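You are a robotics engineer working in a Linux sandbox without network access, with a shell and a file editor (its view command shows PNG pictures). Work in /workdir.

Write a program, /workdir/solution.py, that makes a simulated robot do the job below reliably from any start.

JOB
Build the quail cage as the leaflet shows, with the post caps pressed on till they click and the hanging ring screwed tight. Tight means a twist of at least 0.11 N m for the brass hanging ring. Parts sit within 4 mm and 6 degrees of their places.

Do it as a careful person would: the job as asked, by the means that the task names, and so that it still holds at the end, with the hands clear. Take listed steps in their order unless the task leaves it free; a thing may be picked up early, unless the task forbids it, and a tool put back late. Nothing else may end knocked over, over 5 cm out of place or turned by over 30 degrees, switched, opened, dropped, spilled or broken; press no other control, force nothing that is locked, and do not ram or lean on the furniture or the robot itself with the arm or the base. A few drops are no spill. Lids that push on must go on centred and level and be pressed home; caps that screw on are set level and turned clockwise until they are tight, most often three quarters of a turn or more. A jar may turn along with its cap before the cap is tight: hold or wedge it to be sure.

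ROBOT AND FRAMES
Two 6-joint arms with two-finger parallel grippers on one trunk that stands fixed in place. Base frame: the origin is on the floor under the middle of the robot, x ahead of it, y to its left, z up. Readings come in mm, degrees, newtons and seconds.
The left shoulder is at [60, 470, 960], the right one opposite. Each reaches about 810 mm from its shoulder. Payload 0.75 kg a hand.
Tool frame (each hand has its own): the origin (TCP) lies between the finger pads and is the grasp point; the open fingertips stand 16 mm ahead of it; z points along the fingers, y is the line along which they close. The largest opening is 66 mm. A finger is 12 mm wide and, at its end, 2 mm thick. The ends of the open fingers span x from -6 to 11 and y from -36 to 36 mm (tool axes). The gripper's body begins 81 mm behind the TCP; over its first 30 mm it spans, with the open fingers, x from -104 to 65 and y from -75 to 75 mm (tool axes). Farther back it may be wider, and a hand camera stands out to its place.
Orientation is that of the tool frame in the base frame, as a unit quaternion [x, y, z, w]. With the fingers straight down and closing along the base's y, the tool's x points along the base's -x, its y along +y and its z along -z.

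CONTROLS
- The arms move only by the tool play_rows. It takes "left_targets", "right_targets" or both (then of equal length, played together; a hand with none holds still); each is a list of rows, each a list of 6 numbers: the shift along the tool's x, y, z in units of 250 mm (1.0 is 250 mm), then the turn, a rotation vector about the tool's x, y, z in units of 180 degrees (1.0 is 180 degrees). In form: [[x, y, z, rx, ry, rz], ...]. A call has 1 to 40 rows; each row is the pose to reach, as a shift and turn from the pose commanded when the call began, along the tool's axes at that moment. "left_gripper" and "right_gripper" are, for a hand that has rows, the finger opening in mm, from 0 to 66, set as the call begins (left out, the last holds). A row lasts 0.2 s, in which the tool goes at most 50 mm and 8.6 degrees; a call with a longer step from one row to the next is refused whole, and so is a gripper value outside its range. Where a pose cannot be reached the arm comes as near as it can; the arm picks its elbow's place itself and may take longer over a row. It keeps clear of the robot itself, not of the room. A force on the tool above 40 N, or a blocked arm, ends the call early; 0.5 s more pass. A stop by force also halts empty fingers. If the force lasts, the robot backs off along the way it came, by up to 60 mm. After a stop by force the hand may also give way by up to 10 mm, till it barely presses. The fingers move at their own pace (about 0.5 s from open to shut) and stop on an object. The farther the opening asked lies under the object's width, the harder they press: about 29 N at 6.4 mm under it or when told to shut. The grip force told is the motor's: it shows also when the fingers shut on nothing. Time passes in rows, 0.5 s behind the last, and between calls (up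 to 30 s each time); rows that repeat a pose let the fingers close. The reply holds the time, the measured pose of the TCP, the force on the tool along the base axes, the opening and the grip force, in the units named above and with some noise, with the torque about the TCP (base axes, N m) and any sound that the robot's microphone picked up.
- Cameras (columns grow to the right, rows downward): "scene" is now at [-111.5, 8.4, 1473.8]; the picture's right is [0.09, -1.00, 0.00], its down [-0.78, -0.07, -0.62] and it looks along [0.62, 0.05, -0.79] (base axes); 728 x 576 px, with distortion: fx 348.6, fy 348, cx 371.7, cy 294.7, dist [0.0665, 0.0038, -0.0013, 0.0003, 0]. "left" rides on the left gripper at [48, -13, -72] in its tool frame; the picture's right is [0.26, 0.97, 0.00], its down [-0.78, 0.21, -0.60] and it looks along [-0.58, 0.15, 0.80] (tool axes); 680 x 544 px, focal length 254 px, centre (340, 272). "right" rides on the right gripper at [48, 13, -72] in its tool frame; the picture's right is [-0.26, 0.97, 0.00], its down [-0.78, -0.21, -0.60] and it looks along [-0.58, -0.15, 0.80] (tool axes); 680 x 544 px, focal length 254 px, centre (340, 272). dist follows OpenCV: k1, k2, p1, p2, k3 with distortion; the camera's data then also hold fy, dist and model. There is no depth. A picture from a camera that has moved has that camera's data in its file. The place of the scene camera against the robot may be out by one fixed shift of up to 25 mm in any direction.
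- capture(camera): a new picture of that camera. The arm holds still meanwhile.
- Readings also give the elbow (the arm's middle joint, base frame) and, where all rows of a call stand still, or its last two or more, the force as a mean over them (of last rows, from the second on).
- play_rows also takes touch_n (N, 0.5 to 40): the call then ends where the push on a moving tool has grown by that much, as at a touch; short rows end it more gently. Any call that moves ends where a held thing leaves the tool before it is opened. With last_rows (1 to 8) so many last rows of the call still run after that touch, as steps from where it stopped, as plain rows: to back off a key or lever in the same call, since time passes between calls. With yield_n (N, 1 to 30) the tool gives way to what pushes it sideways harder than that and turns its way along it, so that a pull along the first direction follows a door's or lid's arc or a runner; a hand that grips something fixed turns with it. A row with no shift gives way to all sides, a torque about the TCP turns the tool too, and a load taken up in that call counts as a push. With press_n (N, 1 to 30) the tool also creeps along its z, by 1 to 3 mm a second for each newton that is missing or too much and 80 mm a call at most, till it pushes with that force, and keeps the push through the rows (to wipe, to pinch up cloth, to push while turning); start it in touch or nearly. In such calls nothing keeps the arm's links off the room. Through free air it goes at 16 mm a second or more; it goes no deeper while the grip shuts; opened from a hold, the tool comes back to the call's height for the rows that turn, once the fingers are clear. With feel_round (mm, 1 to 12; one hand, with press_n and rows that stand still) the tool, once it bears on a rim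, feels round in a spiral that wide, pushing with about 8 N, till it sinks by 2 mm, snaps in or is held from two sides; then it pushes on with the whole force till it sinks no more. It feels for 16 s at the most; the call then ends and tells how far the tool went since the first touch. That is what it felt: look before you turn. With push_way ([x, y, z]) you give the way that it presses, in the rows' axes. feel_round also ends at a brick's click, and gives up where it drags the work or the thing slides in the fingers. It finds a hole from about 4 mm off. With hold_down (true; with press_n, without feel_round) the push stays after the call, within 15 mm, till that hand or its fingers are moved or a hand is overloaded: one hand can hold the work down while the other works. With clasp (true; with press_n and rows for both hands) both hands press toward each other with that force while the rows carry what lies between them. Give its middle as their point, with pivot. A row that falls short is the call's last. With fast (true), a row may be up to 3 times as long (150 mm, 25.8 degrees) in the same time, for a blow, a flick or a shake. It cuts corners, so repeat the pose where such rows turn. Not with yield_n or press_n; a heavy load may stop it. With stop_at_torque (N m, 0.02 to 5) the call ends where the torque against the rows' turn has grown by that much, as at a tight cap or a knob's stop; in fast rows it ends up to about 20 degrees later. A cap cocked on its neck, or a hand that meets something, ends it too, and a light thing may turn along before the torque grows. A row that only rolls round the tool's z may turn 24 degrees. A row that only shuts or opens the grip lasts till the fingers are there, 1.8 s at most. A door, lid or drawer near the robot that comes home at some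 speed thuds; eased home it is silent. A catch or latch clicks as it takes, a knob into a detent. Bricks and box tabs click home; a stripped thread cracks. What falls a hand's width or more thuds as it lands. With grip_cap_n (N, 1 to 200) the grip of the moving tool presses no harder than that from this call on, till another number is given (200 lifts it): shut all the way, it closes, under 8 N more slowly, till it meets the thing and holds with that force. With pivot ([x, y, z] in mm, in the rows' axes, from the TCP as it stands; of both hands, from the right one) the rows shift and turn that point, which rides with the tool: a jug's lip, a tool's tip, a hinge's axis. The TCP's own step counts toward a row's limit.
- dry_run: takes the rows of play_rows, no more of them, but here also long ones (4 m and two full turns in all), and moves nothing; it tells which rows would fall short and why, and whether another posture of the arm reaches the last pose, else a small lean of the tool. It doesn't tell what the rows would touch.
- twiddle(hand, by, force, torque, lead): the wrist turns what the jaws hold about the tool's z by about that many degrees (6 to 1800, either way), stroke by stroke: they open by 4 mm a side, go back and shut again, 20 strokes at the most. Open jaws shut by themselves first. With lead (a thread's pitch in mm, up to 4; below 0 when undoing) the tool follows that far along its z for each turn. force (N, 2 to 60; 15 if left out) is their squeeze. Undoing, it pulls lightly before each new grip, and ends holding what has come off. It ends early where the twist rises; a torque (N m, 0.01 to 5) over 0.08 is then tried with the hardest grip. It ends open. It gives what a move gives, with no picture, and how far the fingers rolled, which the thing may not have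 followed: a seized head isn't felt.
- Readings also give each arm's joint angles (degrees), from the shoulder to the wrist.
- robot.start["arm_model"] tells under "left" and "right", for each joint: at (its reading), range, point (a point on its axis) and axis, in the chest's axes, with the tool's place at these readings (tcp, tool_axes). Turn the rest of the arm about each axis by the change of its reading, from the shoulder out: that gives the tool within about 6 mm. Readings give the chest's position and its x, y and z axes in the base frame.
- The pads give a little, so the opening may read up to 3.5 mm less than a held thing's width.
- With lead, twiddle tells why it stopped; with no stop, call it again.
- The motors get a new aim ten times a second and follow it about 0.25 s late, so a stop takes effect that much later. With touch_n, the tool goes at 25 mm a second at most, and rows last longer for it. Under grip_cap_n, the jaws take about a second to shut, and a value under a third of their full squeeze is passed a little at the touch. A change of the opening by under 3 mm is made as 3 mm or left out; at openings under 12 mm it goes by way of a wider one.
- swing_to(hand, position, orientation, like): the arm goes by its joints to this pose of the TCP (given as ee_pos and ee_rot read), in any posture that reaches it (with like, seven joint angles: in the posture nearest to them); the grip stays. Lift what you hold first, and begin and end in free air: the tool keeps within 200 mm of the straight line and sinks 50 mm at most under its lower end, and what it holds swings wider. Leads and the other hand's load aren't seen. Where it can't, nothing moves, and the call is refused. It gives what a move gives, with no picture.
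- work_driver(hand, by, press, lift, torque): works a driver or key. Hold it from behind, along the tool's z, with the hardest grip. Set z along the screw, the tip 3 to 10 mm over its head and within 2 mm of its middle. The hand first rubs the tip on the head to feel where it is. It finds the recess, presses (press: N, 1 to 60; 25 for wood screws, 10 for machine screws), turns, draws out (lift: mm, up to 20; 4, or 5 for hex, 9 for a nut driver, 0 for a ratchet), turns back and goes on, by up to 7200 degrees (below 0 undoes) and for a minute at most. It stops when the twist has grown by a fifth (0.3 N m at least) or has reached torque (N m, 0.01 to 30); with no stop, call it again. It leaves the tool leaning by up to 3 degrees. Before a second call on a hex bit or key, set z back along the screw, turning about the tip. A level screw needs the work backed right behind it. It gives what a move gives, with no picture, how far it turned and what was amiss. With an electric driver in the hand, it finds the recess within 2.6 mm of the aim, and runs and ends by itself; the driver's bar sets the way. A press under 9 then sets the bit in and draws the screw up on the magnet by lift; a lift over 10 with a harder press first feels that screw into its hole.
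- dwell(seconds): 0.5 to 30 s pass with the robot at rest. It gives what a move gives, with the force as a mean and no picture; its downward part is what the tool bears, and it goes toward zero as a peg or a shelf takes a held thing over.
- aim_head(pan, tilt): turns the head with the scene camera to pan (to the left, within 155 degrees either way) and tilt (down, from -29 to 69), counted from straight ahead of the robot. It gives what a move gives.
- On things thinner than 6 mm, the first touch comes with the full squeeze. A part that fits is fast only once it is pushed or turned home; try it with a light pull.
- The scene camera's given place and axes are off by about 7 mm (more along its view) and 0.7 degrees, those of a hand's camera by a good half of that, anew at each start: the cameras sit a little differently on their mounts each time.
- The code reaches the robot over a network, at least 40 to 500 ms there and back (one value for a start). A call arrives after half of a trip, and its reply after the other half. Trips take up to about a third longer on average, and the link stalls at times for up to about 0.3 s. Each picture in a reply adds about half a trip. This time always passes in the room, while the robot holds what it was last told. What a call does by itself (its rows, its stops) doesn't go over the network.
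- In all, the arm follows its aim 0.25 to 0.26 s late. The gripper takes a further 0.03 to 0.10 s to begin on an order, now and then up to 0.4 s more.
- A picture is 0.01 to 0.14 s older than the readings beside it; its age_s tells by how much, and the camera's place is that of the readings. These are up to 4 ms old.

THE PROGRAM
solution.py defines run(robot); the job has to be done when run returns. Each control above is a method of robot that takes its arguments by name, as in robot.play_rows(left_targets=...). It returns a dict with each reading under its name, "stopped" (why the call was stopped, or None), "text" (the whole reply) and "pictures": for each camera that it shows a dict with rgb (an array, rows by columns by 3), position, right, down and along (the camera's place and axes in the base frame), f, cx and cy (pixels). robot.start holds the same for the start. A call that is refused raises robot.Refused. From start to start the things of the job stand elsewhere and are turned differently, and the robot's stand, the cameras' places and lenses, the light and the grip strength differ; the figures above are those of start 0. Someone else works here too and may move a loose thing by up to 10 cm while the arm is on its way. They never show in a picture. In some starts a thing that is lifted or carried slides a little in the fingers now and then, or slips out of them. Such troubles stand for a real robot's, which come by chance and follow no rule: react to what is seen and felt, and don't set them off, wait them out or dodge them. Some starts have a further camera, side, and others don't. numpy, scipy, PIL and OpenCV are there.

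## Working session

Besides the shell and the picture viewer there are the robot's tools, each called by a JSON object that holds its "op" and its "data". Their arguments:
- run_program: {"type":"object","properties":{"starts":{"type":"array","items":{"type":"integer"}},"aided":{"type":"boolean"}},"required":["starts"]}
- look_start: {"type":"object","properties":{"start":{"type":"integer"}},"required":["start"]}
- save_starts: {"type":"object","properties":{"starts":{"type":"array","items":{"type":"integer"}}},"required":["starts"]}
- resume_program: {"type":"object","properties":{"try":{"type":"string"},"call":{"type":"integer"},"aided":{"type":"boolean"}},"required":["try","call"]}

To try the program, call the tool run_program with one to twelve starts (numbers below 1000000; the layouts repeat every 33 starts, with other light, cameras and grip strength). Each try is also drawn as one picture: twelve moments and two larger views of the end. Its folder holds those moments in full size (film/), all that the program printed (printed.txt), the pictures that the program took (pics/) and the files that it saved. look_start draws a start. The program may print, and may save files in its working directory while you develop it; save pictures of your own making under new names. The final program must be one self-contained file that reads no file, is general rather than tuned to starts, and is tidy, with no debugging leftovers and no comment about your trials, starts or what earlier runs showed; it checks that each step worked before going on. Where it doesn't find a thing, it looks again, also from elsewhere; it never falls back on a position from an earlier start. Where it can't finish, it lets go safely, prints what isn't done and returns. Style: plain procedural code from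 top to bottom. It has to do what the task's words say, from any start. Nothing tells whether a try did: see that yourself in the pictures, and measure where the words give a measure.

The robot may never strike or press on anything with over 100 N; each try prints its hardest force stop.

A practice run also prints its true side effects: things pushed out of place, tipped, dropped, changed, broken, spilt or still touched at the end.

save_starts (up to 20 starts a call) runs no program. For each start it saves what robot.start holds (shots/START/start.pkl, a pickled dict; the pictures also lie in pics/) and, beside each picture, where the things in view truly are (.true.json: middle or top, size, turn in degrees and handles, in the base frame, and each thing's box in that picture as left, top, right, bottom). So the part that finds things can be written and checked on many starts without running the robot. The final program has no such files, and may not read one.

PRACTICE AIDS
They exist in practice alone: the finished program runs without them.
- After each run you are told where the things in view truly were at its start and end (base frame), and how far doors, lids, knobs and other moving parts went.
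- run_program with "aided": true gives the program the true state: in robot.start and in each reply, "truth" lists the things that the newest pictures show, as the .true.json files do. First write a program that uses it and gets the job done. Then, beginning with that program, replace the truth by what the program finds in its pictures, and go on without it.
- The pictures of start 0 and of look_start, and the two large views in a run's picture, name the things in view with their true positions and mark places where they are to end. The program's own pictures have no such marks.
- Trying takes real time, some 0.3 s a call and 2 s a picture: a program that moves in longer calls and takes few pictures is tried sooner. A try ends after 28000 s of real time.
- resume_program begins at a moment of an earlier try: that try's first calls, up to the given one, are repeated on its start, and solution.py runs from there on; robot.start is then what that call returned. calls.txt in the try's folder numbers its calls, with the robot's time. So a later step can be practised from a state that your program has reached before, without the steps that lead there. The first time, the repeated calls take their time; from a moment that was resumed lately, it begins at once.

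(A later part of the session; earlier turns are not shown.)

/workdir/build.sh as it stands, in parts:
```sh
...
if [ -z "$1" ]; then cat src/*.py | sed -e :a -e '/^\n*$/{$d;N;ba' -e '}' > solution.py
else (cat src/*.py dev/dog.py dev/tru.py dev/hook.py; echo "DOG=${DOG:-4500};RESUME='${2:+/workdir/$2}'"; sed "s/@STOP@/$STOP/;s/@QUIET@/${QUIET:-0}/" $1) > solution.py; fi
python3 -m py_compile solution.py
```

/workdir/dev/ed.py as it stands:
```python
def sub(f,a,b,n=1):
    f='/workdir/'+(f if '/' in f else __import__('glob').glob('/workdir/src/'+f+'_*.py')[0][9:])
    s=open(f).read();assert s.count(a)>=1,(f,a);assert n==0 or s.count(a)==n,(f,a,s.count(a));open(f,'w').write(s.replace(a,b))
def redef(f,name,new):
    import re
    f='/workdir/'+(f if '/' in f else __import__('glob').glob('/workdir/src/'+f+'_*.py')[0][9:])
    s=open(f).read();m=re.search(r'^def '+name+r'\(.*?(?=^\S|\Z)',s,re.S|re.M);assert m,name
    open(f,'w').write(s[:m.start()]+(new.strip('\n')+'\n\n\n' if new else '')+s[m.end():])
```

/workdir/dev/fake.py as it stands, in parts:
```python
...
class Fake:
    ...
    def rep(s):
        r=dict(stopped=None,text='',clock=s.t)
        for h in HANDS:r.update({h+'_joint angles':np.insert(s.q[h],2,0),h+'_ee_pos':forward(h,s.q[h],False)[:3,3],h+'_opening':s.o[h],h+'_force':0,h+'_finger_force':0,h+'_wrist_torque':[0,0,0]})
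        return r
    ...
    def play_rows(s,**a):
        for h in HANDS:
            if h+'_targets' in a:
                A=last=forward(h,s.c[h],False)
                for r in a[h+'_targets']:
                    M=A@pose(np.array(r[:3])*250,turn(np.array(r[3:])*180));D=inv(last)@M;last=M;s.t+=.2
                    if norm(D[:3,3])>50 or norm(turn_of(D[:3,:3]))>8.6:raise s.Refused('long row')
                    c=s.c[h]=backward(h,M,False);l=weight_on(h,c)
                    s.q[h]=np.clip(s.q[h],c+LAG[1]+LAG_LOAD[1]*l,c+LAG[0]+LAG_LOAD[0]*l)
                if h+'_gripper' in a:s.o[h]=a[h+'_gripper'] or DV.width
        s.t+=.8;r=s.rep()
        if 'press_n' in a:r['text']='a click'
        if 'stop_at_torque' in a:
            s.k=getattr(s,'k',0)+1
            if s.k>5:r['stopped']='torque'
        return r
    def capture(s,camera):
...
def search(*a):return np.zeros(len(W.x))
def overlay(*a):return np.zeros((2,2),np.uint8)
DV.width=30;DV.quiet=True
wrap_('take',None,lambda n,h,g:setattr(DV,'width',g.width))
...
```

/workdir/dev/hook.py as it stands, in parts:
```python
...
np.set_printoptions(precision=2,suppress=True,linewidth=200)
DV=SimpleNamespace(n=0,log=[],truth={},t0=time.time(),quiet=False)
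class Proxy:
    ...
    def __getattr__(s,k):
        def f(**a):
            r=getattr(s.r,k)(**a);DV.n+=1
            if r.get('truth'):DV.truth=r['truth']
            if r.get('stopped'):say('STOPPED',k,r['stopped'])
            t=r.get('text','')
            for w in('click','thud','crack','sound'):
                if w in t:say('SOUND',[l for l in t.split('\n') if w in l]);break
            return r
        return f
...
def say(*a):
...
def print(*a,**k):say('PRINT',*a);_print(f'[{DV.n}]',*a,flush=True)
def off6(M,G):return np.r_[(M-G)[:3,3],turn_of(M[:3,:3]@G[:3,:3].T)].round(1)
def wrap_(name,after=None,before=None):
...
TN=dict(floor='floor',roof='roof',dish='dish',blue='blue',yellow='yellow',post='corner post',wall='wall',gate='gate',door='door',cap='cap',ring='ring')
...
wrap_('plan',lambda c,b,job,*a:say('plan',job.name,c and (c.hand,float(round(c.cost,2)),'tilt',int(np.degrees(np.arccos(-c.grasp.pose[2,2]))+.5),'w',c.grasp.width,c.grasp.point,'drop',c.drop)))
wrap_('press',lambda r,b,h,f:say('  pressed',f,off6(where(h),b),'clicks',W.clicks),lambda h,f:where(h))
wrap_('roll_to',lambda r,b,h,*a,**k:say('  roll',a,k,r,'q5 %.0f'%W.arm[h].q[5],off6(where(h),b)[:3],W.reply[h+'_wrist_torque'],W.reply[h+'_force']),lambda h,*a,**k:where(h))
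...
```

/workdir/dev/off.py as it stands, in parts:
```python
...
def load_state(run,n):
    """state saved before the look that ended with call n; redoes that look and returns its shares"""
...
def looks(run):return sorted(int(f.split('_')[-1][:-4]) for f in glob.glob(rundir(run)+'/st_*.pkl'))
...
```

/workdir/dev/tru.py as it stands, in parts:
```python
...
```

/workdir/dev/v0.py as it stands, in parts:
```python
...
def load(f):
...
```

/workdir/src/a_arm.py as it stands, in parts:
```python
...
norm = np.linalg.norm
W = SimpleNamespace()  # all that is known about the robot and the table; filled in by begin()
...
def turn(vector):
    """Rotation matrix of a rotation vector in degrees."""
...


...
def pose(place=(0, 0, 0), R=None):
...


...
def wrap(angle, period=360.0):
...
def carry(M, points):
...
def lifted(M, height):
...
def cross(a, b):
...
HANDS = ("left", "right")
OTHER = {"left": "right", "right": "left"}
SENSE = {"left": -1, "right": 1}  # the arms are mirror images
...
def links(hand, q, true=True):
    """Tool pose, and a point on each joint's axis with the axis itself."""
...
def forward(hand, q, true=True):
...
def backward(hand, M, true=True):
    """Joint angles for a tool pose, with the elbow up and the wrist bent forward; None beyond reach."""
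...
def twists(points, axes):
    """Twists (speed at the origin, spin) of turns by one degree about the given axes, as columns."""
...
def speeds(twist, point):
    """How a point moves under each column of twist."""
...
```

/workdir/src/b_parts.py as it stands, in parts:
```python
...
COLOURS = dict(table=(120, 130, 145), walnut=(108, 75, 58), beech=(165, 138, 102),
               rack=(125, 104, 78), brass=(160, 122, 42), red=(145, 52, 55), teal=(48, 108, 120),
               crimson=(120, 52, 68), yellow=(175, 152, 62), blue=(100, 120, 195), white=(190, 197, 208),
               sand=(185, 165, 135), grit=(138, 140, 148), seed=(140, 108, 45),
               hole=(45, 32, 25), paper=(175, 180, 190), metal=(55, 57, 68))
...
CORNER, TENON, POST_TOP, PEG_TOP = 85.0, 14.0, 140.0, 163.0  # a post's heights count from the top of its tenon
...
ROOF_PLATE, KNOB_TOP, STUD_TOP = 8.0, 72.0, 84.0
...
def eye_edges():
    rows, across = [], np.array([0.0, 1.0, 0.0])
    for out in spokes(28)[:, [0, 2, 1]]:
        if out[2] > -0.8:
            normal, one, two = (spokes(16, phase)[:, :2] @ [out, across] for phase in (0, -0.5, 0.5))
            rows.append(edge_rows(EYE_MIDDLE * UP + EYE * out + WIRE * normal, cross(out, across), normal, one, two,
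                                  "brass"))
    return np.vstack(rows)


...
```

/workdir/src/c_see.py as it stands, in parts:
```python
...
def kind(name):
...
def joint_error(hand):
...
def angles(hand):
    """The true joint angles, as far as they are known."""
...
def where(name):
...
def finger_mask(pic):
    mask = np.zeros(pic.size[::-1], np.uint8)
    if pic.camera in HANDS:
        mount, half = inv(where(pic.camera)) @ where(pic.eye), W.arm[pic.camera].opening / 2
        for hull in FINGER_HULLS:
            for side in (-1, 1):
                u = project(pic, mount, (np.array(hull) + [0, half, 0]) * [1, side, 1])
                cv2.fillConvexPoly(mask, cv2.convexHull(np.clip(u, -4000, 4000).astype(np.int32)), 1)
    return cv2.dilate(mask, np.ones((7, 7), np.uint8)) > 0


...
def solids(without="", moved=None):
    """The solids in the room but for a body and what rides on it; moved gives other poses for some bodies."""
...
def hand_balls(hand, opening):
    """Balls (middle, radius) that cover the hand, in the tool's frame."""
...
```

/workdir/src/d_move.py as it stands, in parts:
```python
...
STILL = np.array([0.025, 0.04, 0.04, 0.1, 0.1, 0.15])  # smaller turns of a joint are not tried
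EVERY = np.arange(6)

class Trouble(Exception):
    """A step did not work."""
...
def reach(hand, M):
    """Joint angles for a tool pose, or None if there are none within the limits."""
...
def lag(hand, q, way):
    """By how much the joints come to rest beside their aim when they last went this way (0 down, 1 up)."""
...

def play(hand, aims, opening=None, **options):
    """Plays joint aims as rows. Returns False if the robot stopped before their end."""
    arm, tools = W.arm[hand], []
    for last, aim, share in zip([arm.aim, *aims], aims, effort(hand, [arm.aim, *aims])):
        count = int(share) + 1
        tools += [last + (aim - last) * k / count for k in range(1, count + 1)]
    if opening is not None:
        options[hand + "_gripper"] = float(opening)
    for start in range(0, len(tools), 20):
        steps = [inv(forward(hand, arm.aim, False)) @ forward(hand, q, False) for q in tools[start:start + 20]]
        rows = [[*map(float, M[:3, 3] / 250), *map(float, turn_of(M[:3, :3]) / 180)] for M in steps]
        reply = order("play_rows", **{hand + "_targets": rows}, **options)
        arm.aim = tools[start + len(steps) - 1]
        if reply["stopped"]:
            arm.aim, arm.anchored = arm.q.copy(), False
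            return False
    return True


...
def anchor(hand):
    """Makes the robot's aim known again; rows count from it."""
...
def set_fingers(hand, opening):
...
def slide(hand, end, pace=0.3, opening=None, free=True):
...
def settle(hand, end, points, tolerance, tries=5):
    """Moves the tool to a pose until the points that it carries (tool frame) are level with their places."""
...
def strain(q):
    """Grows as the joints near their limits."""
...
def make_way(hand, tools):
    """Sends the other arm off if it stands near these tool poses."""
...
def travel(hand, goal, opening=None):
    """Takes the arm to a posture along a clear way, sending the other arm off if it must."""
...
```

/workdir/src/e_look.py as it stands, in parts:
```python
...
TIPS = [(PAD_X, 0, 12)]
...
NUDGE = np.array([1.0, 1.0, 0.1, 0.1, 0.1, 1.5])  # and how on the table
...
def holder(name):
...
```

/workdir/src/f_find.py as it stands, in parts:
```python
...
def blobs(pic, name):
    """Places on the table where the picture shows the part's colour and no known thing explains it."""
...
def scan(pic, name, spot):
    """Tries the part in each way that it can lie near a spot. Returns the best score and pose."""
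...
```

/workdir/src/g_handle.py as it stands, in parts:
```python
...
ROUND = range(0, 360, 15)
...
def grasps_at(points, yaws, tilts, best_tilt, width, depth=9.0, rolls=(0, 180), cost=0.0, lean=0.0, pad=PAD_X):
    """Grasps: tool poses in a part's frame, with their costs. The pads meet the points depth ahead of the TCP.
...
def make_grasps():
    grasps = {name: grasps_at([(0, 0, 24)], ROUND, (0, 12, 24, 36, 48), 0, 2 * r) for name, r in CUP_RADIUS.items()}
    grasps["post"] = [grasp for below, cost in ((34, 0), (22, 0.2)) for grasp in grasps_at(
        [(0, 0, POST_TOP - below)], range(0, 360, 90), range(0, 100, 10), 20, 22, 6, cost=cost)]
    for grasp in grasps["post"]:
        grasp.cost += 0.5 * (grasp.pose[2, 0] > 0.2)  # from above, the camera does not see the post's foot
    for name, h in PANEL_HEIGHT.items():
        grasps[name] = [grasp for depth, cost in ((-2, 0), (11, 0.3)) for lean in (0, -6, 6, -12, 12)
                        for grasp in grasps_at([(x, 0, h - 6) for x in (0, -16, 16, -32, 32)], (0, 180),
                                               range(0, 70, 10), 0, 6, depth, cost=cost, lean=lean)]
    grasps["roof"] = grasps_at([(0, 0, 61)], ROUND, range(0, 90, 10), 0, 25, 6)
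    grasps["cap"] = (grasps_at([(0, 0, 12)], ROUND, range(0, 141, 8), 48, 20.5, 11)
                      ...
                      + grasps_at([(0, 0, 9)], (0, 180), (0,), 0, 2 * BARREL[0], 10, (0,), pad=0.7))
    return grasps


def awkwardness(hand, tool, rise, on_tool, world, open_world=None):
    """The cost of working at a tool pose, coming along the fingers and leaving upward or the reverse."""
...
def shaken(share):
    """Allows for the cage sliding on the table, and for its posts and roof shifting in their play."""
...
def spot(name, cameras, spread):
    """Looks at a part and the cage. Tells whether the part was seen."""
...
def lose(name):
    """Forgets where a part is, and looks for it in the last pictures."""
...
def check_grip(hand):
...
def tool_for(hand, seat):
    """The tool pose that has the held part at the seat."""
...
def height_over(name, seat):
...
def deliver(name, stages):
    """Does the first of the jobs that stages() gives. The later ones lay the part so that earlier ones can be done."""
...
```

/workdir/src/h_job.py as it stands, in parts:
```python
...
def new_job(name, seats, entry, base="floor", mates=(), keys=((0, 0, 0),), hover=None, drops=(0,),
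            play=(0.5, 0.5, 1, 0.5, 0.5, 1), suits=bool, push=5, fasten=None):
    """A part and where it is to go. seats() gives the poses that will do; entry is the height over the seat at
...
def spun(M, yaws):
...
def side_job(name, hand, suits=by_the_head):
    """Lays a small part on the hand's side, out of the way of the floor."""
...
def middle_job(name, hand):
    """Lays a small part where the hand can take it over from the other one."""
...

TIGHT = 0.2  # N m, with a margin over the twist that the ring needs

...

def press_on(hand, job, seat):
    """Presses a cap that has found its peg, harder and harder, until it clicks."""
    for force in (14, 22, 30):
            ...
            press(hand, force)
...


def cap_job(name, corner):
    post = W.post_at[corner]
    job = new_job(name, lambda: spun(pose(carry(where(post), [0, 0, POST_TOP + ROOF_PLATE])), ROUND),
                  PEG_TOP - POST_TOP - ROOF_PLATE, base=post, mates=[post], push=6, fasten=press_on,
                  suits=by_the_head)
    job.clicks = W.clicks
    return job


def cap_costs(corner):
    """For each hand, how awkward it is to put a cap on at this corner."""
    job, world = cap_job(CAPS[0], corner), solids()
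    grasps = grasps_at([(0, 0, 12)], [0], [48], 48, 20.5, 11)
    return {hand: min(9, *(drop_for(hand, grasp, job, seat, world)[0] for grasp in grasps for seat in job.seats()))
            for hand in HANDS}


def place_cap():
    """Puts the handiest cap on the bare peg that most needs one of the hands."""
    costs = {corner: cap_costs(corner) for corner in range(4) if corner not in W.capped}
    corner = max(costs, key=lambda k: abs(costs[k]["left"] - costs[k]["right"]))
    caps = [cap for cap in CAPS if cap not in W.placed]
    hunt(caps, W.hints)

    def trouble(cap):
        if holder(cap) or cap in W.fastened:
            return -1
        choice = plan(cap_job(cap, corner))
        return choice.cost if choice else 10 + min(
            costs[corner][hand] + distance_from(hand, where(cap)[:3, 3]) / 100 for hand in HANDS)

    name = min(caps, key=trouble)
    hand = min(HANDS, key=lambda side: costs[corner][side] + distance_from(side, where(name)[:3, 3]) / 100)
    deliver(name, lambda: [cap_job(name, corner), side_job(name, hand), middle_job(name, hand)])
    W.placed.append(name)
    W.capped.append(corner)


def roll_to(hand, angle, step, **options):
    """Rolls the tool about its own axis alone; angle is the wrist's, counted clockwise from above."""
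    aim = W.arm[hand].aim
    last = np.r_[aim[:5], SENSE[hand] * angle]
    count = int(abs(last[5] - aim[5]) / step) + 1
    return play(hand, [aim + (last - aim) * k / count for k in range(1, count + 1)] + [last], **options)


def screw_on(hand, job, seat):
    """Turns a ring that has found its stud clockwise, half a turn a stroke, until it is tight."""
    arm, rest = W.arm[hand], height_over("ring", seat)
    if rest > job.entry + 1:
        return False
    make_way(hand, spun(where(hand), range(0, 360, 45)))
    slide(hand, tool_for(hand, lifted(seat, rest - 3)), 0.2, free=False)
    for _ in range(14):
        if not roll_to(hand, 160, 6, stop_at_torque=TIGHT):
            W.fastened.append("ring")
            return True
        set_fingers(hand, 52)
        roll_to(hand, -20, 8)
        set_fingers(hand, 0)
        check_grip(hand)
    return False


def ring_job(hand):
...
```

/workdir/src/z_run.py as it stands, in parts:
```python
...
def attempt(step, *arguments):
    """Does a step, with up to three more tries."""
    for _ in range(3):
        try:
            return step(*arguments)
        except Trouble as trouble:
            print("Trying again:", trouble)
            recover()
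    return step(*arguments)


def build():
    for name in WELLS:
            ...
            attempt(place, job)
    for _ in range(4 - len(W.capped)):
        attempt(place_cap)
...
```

```bash
cd /workdir; cat > /tmp/e.py <<'EOF'
exec(open('/workdir/dev/ed.py').read())
sub('b','''normal, one, two,
                                  "brass"))''','''normal, one, two,
                                  "wire"))''')
sub('b','brass=(160, 122, 42),','brass=(160, 122, 42), wire=(185, 165, 100),')
sub('c',"    return cv2.dilate(mask, np.ones((7, 7), np.uint8)) > 0","        mask[-60:] = 1  # the gripper's body may show here\n    return cv2.dilate(mask, np.ones((7, 7), np.uint8)) > 0")
EOF
python3 /tmp/e.py; cat > /tmp/d.py <<'EOF'
exec(open('/workdir/dev/off.py').read())
L=[(r,n) for r in ('012_start2','012_start22','012_start31','012_start14','012_start6') for n in looks(r) if n<48 or (r[-2:] in('22','31') and 293<n<400)]
for w,b in (((175,148,75),(160,122,42)),((185,165,100),(160,122,42)),((190,175,115),(160,122,42)),((185,165,100),(165,132,55))):
    COLOURS['wire']=w;COLOURS['brass']=b
    R={'cap':[],'ring':[]};sc=[]
    for r,n in L:
        s=load_state(r,n)
        for m,v in s.items():
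            if kind(m) in R and v is not None and norm(where(m)[:3,3]-where(W.pics[0].eye)[:3,3])<350:R[kind(m)].append(v)
        if r=='012_start2' and n in(11,27,32,43):sc.append(round(float(max(scan(W.pics[0],'ring',s)[0] for s in blobs(W.pics[0],'ring'))),2))
    print(w,b,{m:(len(v),np.percentile(v,[10,25,50,75]).round(2)) for m,v in R.items()},sc,flush=True)
EOF
python3 /tmp/d.py
```

```text
(175, 148, 75) (160, 122, 42) {'cap': (56, array([0.46, 0.66, 0.78, 0.89])), 'ring': (40, array([0.55, 0.62, 0.71, 0.8 ]))} [0.39, 0.41, 0.53, 0.53]
(185, 165, 100) (160, 122, 42) {'cap': (56, array([0.46, 0.66, 0.78, 0.89])), 'ring': (40, array([0.55, 0.61, 0.71, 0.77]))} [0.55, 0.53, 0.51, 0.63]
(190, 175, 115) (160, 122, 42) {'cap': (56, array([0.46, 0.66, 0.78, 0.89])), 'ring': (40, array([0.51, 0.57, 0.64, 0.71]))} [0.63, 0.61, 0.49, 0.67]
(185, 165, 100) (165, 132, 55) {'cap': (56, array([0.42, 0.66, 0.79, 0.93])), 'ring': (40, array([0.55, 0.6 , 0.71, 0.76]))} [0.56, 0.56, 0.53, 0.66]
```

```bash
cd /workdir; cat > /tmp/d.py <<'EOF'
exec(open('/workdir/dev/off.py').read())
import re
for d in sorted(glob.glob('/workdir/runs/01[12]_*')):
    if not os.path.exists(d+'/log.pkl'):continue
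    L=pickle.load(open(d+'/log.pkl','rb'));X=[];Y=[]
    for a,b in zip(L,L[1:]):
        if a[1]!=b[1] or b[0]!=a[0]+1 or b[6] or a[6]:continue
        h=a[1]
        def tau(e):
            tool,p,ax=links(h,e[3],False)
            return (cross(tool[:3,3]-p,np.array(e[9]))*ax).sum(1)/1000+ax@np.array(e[10])
        dq=(b[3]-b[4])-(a[3]-a[4]);dz=forward(h,b[4],False)[2,3]-forward(h,a[4],False)[2,3];mz=forward(h,b[3],False)[2,3]-forward(h,a[3],False)[2,3]
        if dz<-1.5 and abs(mz)<.6:X.append(tau(b)-tau(a));Y.append(dq)
    if len(X)>3:
        X=np.array(X);Y=np.array(Y);print(d[-11:],len(X),'deg/Nm',(X*Y).sum(0)/(X*X).sum(0),'corr',np.array([np.corrcoef(X[:,k],Y[:,k])[0,1] for k in range(6)]),'rms tau',np.sqrt((X**2).mean(0)),'rms dq',np.sqrt((Y**2).mean(0)))
EOF
python3 /tmp/d.py
```

```text
/011_start0 25 deg/Nm [ 0.02  0.05  0.1   0.13 -0.   -0.14] corr [ 0.12 -0.44  0.7   0.33 -0.04 -0.01] rms tau [0.66 1.54 2.4  0.35 1.28 0.05] rms dq [0.11 0.3  0.35 0.13 0.23 0.12]
011_start10 11 deg/Nm [ 0.03  0.1   0.06  0.17 -0.01  2.41] corr [ 0.17  0.71  0.5   0.28 -0.08  0.78] rms tau [1.26 2.21 2.81 0.44 1.35 0.09] rms dq [0.13 0.25 0.31 0.22 0.19 0.28]
011_start19 34 deg/Nm [0.1  0.09 0.03 0.39 0.05 1.21] corr [ 0.38 -0.07  0.19  0.39  0.26  0.44] rms tau [0.63 1.56 2.26 0.17 1.43 0.07] rms dq [0.17 0.4  0.32 0.17 0.25 0.19]
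/011_start2 19 deg/Nm [0.06 0.1  0.09 0.92 0.06 5.48] corr [ 0.24 -0.26  0.62  0.61  0.24  0.54] rms tau [0.61 1.48 2.28 0.3  0.81 0.06] rms dq [0.13 0.29 0.31 0.56 0.21 0.61]
/011_start6 17 deg/Nm [ 0.11  0.05  0.07  0.49 -0.   -0.63] corr [ 0.45 -0.26  0.5   0.51  0.04 -0.22] rms tau [0.68 2.01 2.58 0.18 1.39 0.05] rms dq [0.15 0.2  0.29 0.15 0.26 0.14]
012_start14 12 deg/Nm [-0.    0.14  0.13  0.45 -0.    1.54] corr [ 0.    0.36  0.94  0.87 -0.03  0.23] rms tau [1.08 1.65 2.22 0.76 0.77 0.05] rms dq [0.1  0.27 0.29 0.39 0.21 0.36]
012_start22 15 deg/Nm [0.11 0.23 0.01 0.64 0.19 1.74] corr [ 0.3   0.35 -0.04  0.3   0.27  0.22] rms tau [0.56 1.01 0.78 0.26 0.48 0.05] rms dq [0.15 0.26 0.12 0.32 0.16 0.29]
012_start31 6 deg/Nm [-0.12  0.13  0.02  1.75 -0.    0.62] corr [-0.57  0.54 -0.03  0.62  0.07 -0.06] rms tau [0.37 2.15 1.57 0.15 0.31 0.03] rms dq [0.08 0.32 0.12 0.36 0.08 0.34]
/012_start6 23 deg/Nm [0.06 0.14 0.11 0.28 0.03 2.08] corr [0.43 0.11 0.65 0.39 0.18 0.48] rms tau [1.36 1.63 2.32 0.96 0.89 0.08] rms dq [0.19 0.27 0.33 0.42 0.2  0.36]
```

```bash
cd /workdir; cat > /tmp/d.py <<'EOF'
exec(open('/workdir/dev/off.py').read())
import re
from scipy.optimize import least_squares
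D=[]
for d in sorted(glob.glob('/workdir/runs/012_*')):
    for l in open(d+'/log.txt'):
        m=re.match(r'\[(\d+) \d+s\] press (\d+) (\{.*?\}) \[(.*?)\] (.*)',l)
        if not m:continue
        dx=np.array(list(map(float,m[4].split())));t=m[5]
        for h in HANDS:
            if float(re.search(h+r'_finger_force: ([-\d.]+)',t)[1])>20 and -9<dx[2]:
                q=np.delete(eval(re.search(h+r'_joint angles: (\[.*?\])',t)[1]),2);F=eval(re.search(h+r'_force: (\[.*?\])',t)[1]);D.append((d[-2:],int(m[2]),h,q,dx,F))
print(len(D))
def model(p,e):
    _,f,h,q,dx,F=e;tool,pts,ax=links(h,q,False);J=twists(pts,ax);Jv=speeds(J,tool[:3,3]);tau=np.degrees(speeds(J,carry(tool,[2.7,0,11]))[2])/1000
    dq=np.array([p[0],p[0],p[1],p[2],p[3],p[3]])*tau*(f-p[4]);return np.r_[Jv@dq,np.degrees(J[3:]@dq)],tau
def res(p,S):return np.concatenate([((model(p,e)[0]-e[4])*[1,1,0,3,3,3]) for e in S])
for S,n in [(D,'all')]+[([e for e in D if e[0]==k],k) for k in sorted({e[0] for e in D})]:
    r=least_squares(res,[.2,.2,.6,.6,6],args=(S,),loss='soft_l1');print(n,len(S),r.x,'rms',np.sqrt((r.fun.reshape(-1,6)**2).mean(0)))
    if n=='all':P=r.x
for e in D[::9]:print(e[0],e[1],e[3],e[4],*model(P,e),e[5])
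EOF
python3 /tmp/d.py
```

```text
62
all 62 [0.11 0.14 0.74 0.5  5.07] rms [1.95 1.88 0.   2.3  1.82 1.47]
14 7 [0.18 0.13 0.88 0.71 7.74] rms [0.75 2.19 0.   0.85 0.81 0.5 ]
22 23 [0.13 0.08 0.86 0.1  2.9 ] rms [1.66 1.76 0.   1.2  2.46 0.91]
31 8 [0.08 0.15 0.47 0.49 2.97] rms [2.17 1.47 0.   5.09 1.19 1.07]
t6 24 [0.11 0.15 0.7  0.59 5.39] rms [1.17 1.66 0.   1.15 1.6  0.9 ]
14 14 [  21.5   13.6  114.8   63.3   51.4 -112.5] [ 1.2  0.8 -1.   0.6 -0.6 -0.1] [ 2.13  2.34  6.66  0.93 -0.37 -0.29] [ 0.   -0.42 -0.29  0.11  0.06 -0.  ] [0.5, 0.3, 15.4]
22 30 [  23.    15.3  115.5   66.7   47.7 -119.5] [ 8.7  5.1 -4.7  2.7 -2.1 -1.1] [ 6.29  6.55 18.67  2.55 -1.07 -0.78] [ 0.   -0.43 -0.29  0.11  0.06 -0.  ] [0.6, 0.9, 26.0]
22 30 [  23.7   18.5  115.1   71.1   48.6 -121.6] [ 6.7  6.5 -1.9  3.  -0.9 -1.6] [ 6.21  6.78 18.9   2.64 -0.95 -0.72] [ 0.   -0.43 -0.28  0.11  0.08 -0.  ] [-1.9, 0.7, 31.8]
22 14 [  17.4   28.6   99.1   77.    48.5 -119.2] [ 2.2  1.2  0.   1.1 -0.3 -0.6] [ 2.62  2.06  9.1   1.04 -0.59 -0.24] [ 0.   -0.52 -0.33  0.12  0.07 -0.  ] [0.9, 0.3, 15.5]
31 30 [  21.8   67.1   71.   103.4   77.9 -142.1] [ 3.7  5.4 -0.8  0.5 -1.8  0.2] [ 9.54  3.24 30.76  3.98 -1.65 -0.54] [ 0.   -0.57 -0.27  0.13  0.16 -0.  ] [-1.8, -0.1, 1.8]
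t6 22 [ 28.5  33.9  82.3  60.3  37.8 -86.7] [ 5.4  4.8 -3.1  2.2 -2.  -0.4] [ 5.19  3.93 20.67  1.97 -1.41 -0.66] [ 0.   -0.61 -0.39  0.1  -0.02 -0.  ] [3.3, 0.9, 20.8]
t6 22 [  26.    37.6   89.2   98.6   42.6 -123.5] [ 2.6  5.8 -3.8  2.6 -1.3 -0.2] [ 4.24  3.98 22.26  2.44 -1.27 -0.15] [ 0.   -0.61 -0.38  0.11  0.1  -0.  ] [-8.8, -2.7, 20.9]
```

```bash
cd /workdir; cat > /tmp/e.py <<'EOF'
exec(open('/workdir/dev/ed.py').read())
sub('d','EVERY = np.arange(6)','GIVE = np.array([0.13, 0.13, 0.13, 0.7, 0.6, 1.5])  # degrees that a joint gives way for each N m from outside\nEVERY = np.arange(6)')
redef('d','press','''
def press(hand, tool, force):
    """Aims so that the fingertips, at the present height over this pose, press straight down with about this force."""
    q = backward(hand, lifted(tool, (where(hand) - tool)[2, 3]))
    q = angles(hand) if q is None else q
    M, points, axes = links(hand, q)
    lever = np.degrees(speeds(twists(points, axes), carry(M, TIPS[0]))[2]) / 1000
    arm = W.arm[hand]
    arm.way = np.where(np.abs(lever) > 0.05, lever < 0, arm.way).astype(int)
    start, aim = arm.aim, q - joint_error(hand) - lag(hand, q, arm.way) - GIVE * lever * force
    return play(hand, [start + (aim - start) * share for share in (0.25, 0.5, 0.75, 1, 1)])
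''')
sub('d','def play(hand, aims, opening=None, **options):','def play(hand, aims, opening=None, at_once=20, **options):')
sub('d','for start in range(0, len(tools), 20):','for start in range(0, len(tools), at_once):')
sub('d','tools[start:start + 20]]','tools[start:start + at_once]]')
sub('g','''    return grasps


def awk''','''    grasps["presser"] = grasps_at([(0, 0, 25.5)], ROUND, range(0, 36, 6), -10, 12.5, 16)
    return grasps


def awk''')
redef('h','press_on','')
redef('h','cap_job','''
def cap_job(name, corner):
    """Sets a cap on its peg, as far as it goes without force."""
    post, rest = W.post_at[corner], POST_TOP + ROOF_PLATE + CATCH
    return new_job(name, lambda: spun(pose(carry(where(post), [0, 0, rest])), ROUND), PEG_TOP - rest, base=post,
                   mates=[post], hover=PEG_TOP - rest + 21, play=(0.5, 0.5, 1.5, 1, 1, 1), suits=by_the_head)


def presser(name):
    """The hand and grasp that best set the nearly shut fingertips on the cone of a cap."""
    world, options = solids(without=name), []
    for grasp in W.grasps["presser"]:
        tool = pose(where(name)[:3, 3]) @ grasp.pose
        for hand in HANDS:
            q = reach(hand, lifted(tool, 25))
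            if q is not None:
                options.append((3 * grasp.cost + strain(q) + np.abs(q - angles(hand)).sum() / 600, hand, grasp, tool))
    for _, hand, grasp, tool in sorted(options, key=lambda option: option[0])[:60]:
        if awkwardness(hand, tool, 25, hand_balls(hand, grasp.width), world) < 1.5:
            return hand, grasp
    raise Trouble(f"no hand gets over the {name}")


def press_cap(name):
    """Presses on a cap, harder and harder, until it clicks."""
    hand, grasp = presser(name)
    tool = pose(where(name)[:3, 3]) @ grasp.pose
    make_way(hand, [tool, lifted(tool, 25)])
    travel(hand, reach(hand, lifted(tool, 25)), grasp.width)
    spot(name, [OTHER[hand], hand], NUDGE / 4)
    tool = pose(where(name)[:3, 3]) @ grasp.pose
    settle(hand, lifted(tool, 8), TIPS, 0.8, 4)
    slide(hand, tool, 0.2, free=False)
    for force in range(6, 44, 6):
        if W.clicks or not press(hand, tool, force) or W.reply[hand + "_force"][2] > 33:
            break
    slide(hand, lifted(tool, 25), 0.2, free=False)
    if not W.arm[hand].anchored:
        anchor(hand)
    shaken(1)
    if not spot(name, [OTHER[hand], hand], [0.3, 0.3, 2, 0.5, 0.5, 0]):
        lose(name)
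''')
sub('h','''    def trouble(cap):
        if holder(cap) or cap in W.fastened:
            return -1''','''    def trouble(cap):
        if holder(cap) or W.bodies[cap].parent == W.post_at[corner]:
            return -1''')
sub('h','''    deliver(name, lambda: [cap_job(name, corner), side_job(name, hand), middle_job(name, hand)])
    W.placed.append(name)
    W.capped.append(corner)''','''    for _ in range(3):
        deliver(name, lambda: [cap_job(name, corner), side_job(name, hand), middle_job(name, hand)])
        if W.clicks:
            break
        press_cap(name)
    if not W.clicks:
        print(f"Not done: the {name} was pressed on, but no click was heard")
    W.placed.append(name)
    W.capped.append(corner)
    W.clicks = 0''')
sub('h','TIGHT = 0.2  # N m, with a margin over the twist that the ring needs','CATCH = 3.0  # a cap that is not pressed rests this high over its place\nTIGHT = 0.17  # N m, with a margin over the twist that the ring needs')
redef('h','roll_to','''
def roll_to(hand, angle, step, **options):
    """Rolls the tool about its own axis alone; angle is the wrist's, counted clockwise from above."""
    aim = W.arm[hand].aim
    last = np.r_[aim[:5], SENSE[hand] * angle]
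    count = int(abs(last[5] - aim[5]) / step) + 1
    return play(hand, [aim + (last - aim) * k / count for k in range(1, count + 1)] + [last], at_once=40, **options)


def wrist_angle(hand):
    return SENSE[hand] * W.arm[hand].q[5]


def twist_stops(hand):
    """Turns the held ring up to the end of the stroke. True if it resists there twice within a small turn."""
    stops = []
    while len(stops) < 6 and not roll_to(hand, STROKE_END, 5 if not stops else 4, stop_at_torque=TIGHT):
        if "torque" not in W.reply["stopped"]:
            raise Trouble("the hand is overloaded at the ring")
        if stops and wrist_angle(hand) - stops[-1] < 15:
            return True
        stops.append(wrist_angle(hand))
    return False
''')
redef('h','screw_on','''
def screw_on(hand, job, seat):
    """Turns a ring that has found its stud clockwise, half a turn a stroke, until it is tight."""
    arm, rest = W.arm[hand], height_over("ring", seat)
    if rest > job.entry - 3:
        return False
    make_way(hand, spun(where(hand), range(0, 360, 45)))
    slide(hand, tool_for(hand, lifted(seat, max(rest, 2) - 3)), 0.2, free=False)
    for _ in range(14):
        if twist_stops(hand):
            W.fastened.append("ring")
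            return True
        set_fingers(hand, 52)
        roll_to(hand, STROKE_END - 180, 8)
        set_fingers(hand, 0)
        check_grip(hand)
    return False
''')
sub('h','TIGHT = 0.17','STROKE_END = 160.0\nTIGHT = 0.17')
sub('z','''    for _ in range(4 - len(W.capped)):''','''    W.clicks = 0
    for _ in range(4 - len(W.capped)):''')
sub('dev/hook.py',"wrap_('press',lambda r,b,h,f:say('  pressed',f,off6(where(h),b),'clicks',W.clicks),lambda h,f:where(h))","wrap_('press',lambda r,b,h,t,f:say('  pressed',f,off6(where(h),t),W.reply[h+'_force'],W.arm[h].opening,'clicks',W.clicks))\nwrap_('presser',lambda r,b,n:say('presser',r[0],int(np.degrees(np.arccos(-r[1].pose[2,2]))+.5)))")
sub('dev/hook.py',"            if r.get('truth'):DV.truth=r['truth']","""            if r.get('truth'):
                DV.truth=r['truth']
                for t in DV.truth:
                    if sum(w in t['name'] for w in('floor','cup','dish','gate','door','roof','ring')):
                        o=DV.last.get(t['name']);DV.last[t['name']]=t
                        if o and (norm(np.subtract(o['centre'],t['centre']))>6 or abs(wrap(o['yaw']-t['yaw']))>6) and not any(a.held and TN[kind(a.held)] in t['name'] for a in W.arm.values()):say('MOVED',t['name'],o['centre'],o['yaw'],t['centre'],t['yaw'])""")
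sub('dev/hook.py',"truth={},","truth={},last={},")
sub('dev/fake.py',"        if 'press_n' in a:r['text']='a click'\n","        if DV.pressing>20:r['text']='a click';DV.pressing=0\n")
sub('dev/fake.py',"DV.width=30;","DV.pressing=0;wrap_('press',None,lambda h,t,f:setattr(DV,'pressing',f))\nDV.width=30;")
sub('dev/fake.py',"h+'_force':0,","h+'_force':[0,0,0],")
sub('dev/fake.py',"if s.k>5:r['stopped']='torque'","if s.k>5:\n                r['stopped']='torque'")
EOF
python3 /tmp/e.py; grep -n "def twist_stops" -A 12 src/h_job.py
```

```text
376:def twist_stops(hand):
377-    """Turns the held ring up to the end of the stroke. True if it resists there twice within a small turn."""
378-    stops = []
379-    while len(stops) < 6 and not roll_to(hand, STROKE_END, 5 if not stops else 4, stop_at_torque=TIGHT):
380-        if "torque" not in W.reply["stopped"]:
381-            raise Trouble("the hand is overloaded at the ring")
382-        if stops and wrist_angle(hand) - stops[-1] < 15:
383-            return True
384-        stops.append(wrist_angle(hand))
385-    return False
386-
387-
388-def screw_on(hand, job, seat):
```

```bash
cd /workdir; wc -l src/*.py; cat build.sh; ls runs | tail -5; cat src/z_run.py; cat dev/t2.py
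```

```text
   151 src/a_arm.py
   152 src/b_parts.py
   412 src/c_see.py
   300 src/d_move.py
   191 src/e_look.py
   190 src/f_find.py
   365 src/g_handle.py
   427 src/h_job.py
    93 src/z_run.py
  2281 total
#!/bin/bash
# build.sh            -> final file;  [STOP=..] [QUIET=0] build.sh main.py [checkpoint] -> development build
cd /workdir
if [ -z "$1" ]; then cat src/*.py | sed -e :a -e '/^\n*$/{$d;N;ba' -e '}' > solution.py
else (cat src/*.py dev/dog.py dev/tru.py dev/hook.py; echo "DOG=${DOG:-4500};RESUME='${2:+/workdir/$2}'"; sed "s/@STOP@/$STOP/;s/@QUIET@/${QUIET:-0}/" $1) > solution.py; fi
python3 -m py_compile solution.py
012_start2
012_start22
012_start31
012_start6
013_start2
# ---------------------------------------------------------------- the whole job

def begin(robot):
    start = robot.start
    W.robot, W.x, W.P, W.bodies, W.arm = robot, np.zeros(0), np.zeros((0, 0)), {}, {}
    W.placed, W.fastened, W.capped, W.post_at, W.rank, W.clicks = [], [], [], {}, 0, 0
    W.pics, W.shares, W.hints, W.rests = [], {}, [], {}
    W.shapes, W.grasps, W.dice = make_shapes(), make_grasps(), np.random.default_rng(0)
    W.gain = {camera: np.ones(3) for camera in HANDS + ("scene",)}
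    put("trunk", None, np.eye(4), np.zeros(6))
    put("scene eye", None, camera_pose(start["pictures"]["scene"]), [14, 14, 14, 0.7, 0.7, 0.7])
    for hand in HANDS:
        q = joints_read(hand, start)
        mount = inv(forward(hand, q, False)) @ camera_pose(start["pictures"][hand])
        W.arm[hand] = SimpleNamespace(
            q=q, aim=q, way=np.zeros(6, int), lag=LAG.copy(), local_lag=0 * LAG, anchored=False, held=None, grasp=None,
            opening=start[hand + "_opening"], mount=mount, lens=lens_of(hand, start["pictures"][hand]),
            offset=new_block(JOINT_OFFSET), play=new_block(JOINT_PLAY))
        put(hand + " base", None, pose(SHOULDER[hand]), [4.5, 4.5, 4, 0.35, 0.35, 0])
        put(hand + " eye", hand, mount, [4.5, 4.5, 5.5, 0.35, 0.35, 0.35])
    for hand in HANDS:
        fit(develop(hand, start["pictures"][hand]), hand)
        W.arm[hand].lens.hidden = finger_mask(W.arm[hand].lens)


def survey():
    """Finds all parts, and with them the errors of the arms."""
    for hand in HANDS:
        anchor(hand)
        rise = line(hand, where(hand), lifted(where(hand), 1040 - where(hand)[2, 3]))
        if rise and where(hand)[2, 3] < 1020:
            drive(hand, rise)
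        park(hand)
    pic = develop("scene", capture("scene"))
    if not find_racks(pic):
        raise Trouble("the racks are not found")
    for name in ("roof", "floor"):
        discover(pic, [name])
    hunt(PARTS, [place for name in ("cap", "dish", "blue") for place in blobs(pic, name)], first=HANDS * 3)
    W.site = building_place()


def make_room():
    """Clears the floor's way. Each arm gets a cap, and the ring goes to the arm that can stand over the roof."""
    hands = {"ring": min(HANDS, key=lambda hand: distance_from(hand, W.site[:3, 3]))}
    for hand in HANDS:
        hands[min((cap for cap in CAPS if cap not in hands), key=lambda cap: distance_from(hand, where(cap)[:3, 3]))] = hand
    for name in sorted(SMALL, key=lambda name: (name in hands, name not in WELLS)):
        attempt(clear_away, name, hands.get(name))


def recover():
    """Frees the hands after a step that did not work."""
    for hand in HANDS:
        arm = W.arm[hand]
        if arm.held and arm.opening < 2:
            name, arm.held = arm.held, None
            W.hints, W.bodies[name].present = [where(name)[:3, 3]], False
            W.bodies[name].parent = None
        if not arm.held and arm.opening < 60:
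            set_fingers(hand, min(arm.opening + 14, 66))
        if room(hand, angles(hand), tool_balls(hand), solids(without=hand)) < 12:
            slide(hand, lifted(where(hand), 25) if arm.held else where(hand) @ pose([0, 0, -30]), free=False)
        if not arm.anchored:
            anchor(hand)


def attempt(step, *arguments):
    """Does a step, with up to three more tries."""
    for _ in range(3):
        try:
            return step(*arguments)
        except Trouble as trouble:
            print("Trying again:", trouble)
            recover()
    return step(*arguments)


def build():
    for name in WELLS:
        if name not in W.placed:
            attempt(place, cup_job(name))
    for _ in range(4 - len(W.post_at)):
        attempt(place_post)
    for side in list(SIDES)[sum(name in W.placed for name in PANELS):3]:
        attempt(place_wall, side)
    for job in (panel_job("gate", SIDES["front"]), panel_job("door", SIDES["front"], PANEL_HEIGHT["gate"]), roof_job()):
        if job.name not in W.placed:
            attempt(place, job)
    W.clicks = 0
    for _ in range(4 - len(W.capped)):
        attempt(place_cap)
    attempt(place_ring)
def dev_run(robot):
    STOP=os.environ.get('STOP','@STOP@');DV.quiet=@QUIET@
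    if not RESUME:
        begin(robot);survey()
        for h in HANDS:say(h,W.x[W.arm[h].offset],W.x[W.bodies[h+' base'].block],W.x[W.bodies[h+' eye'].block])
        say('racks',where('racks')[:2,3],'floor',where('floor')[:2,3],round(yaw_of(where('floor'))),'site',W.site[:2,3],round(yaw_of(W.site)))
    if STOP=='survey':return
    if 'floor' not in W.placed:
        make_room();attempt(draw_floor);W.placed.append('floor')
    if STOP=='floor':return
    build()
```

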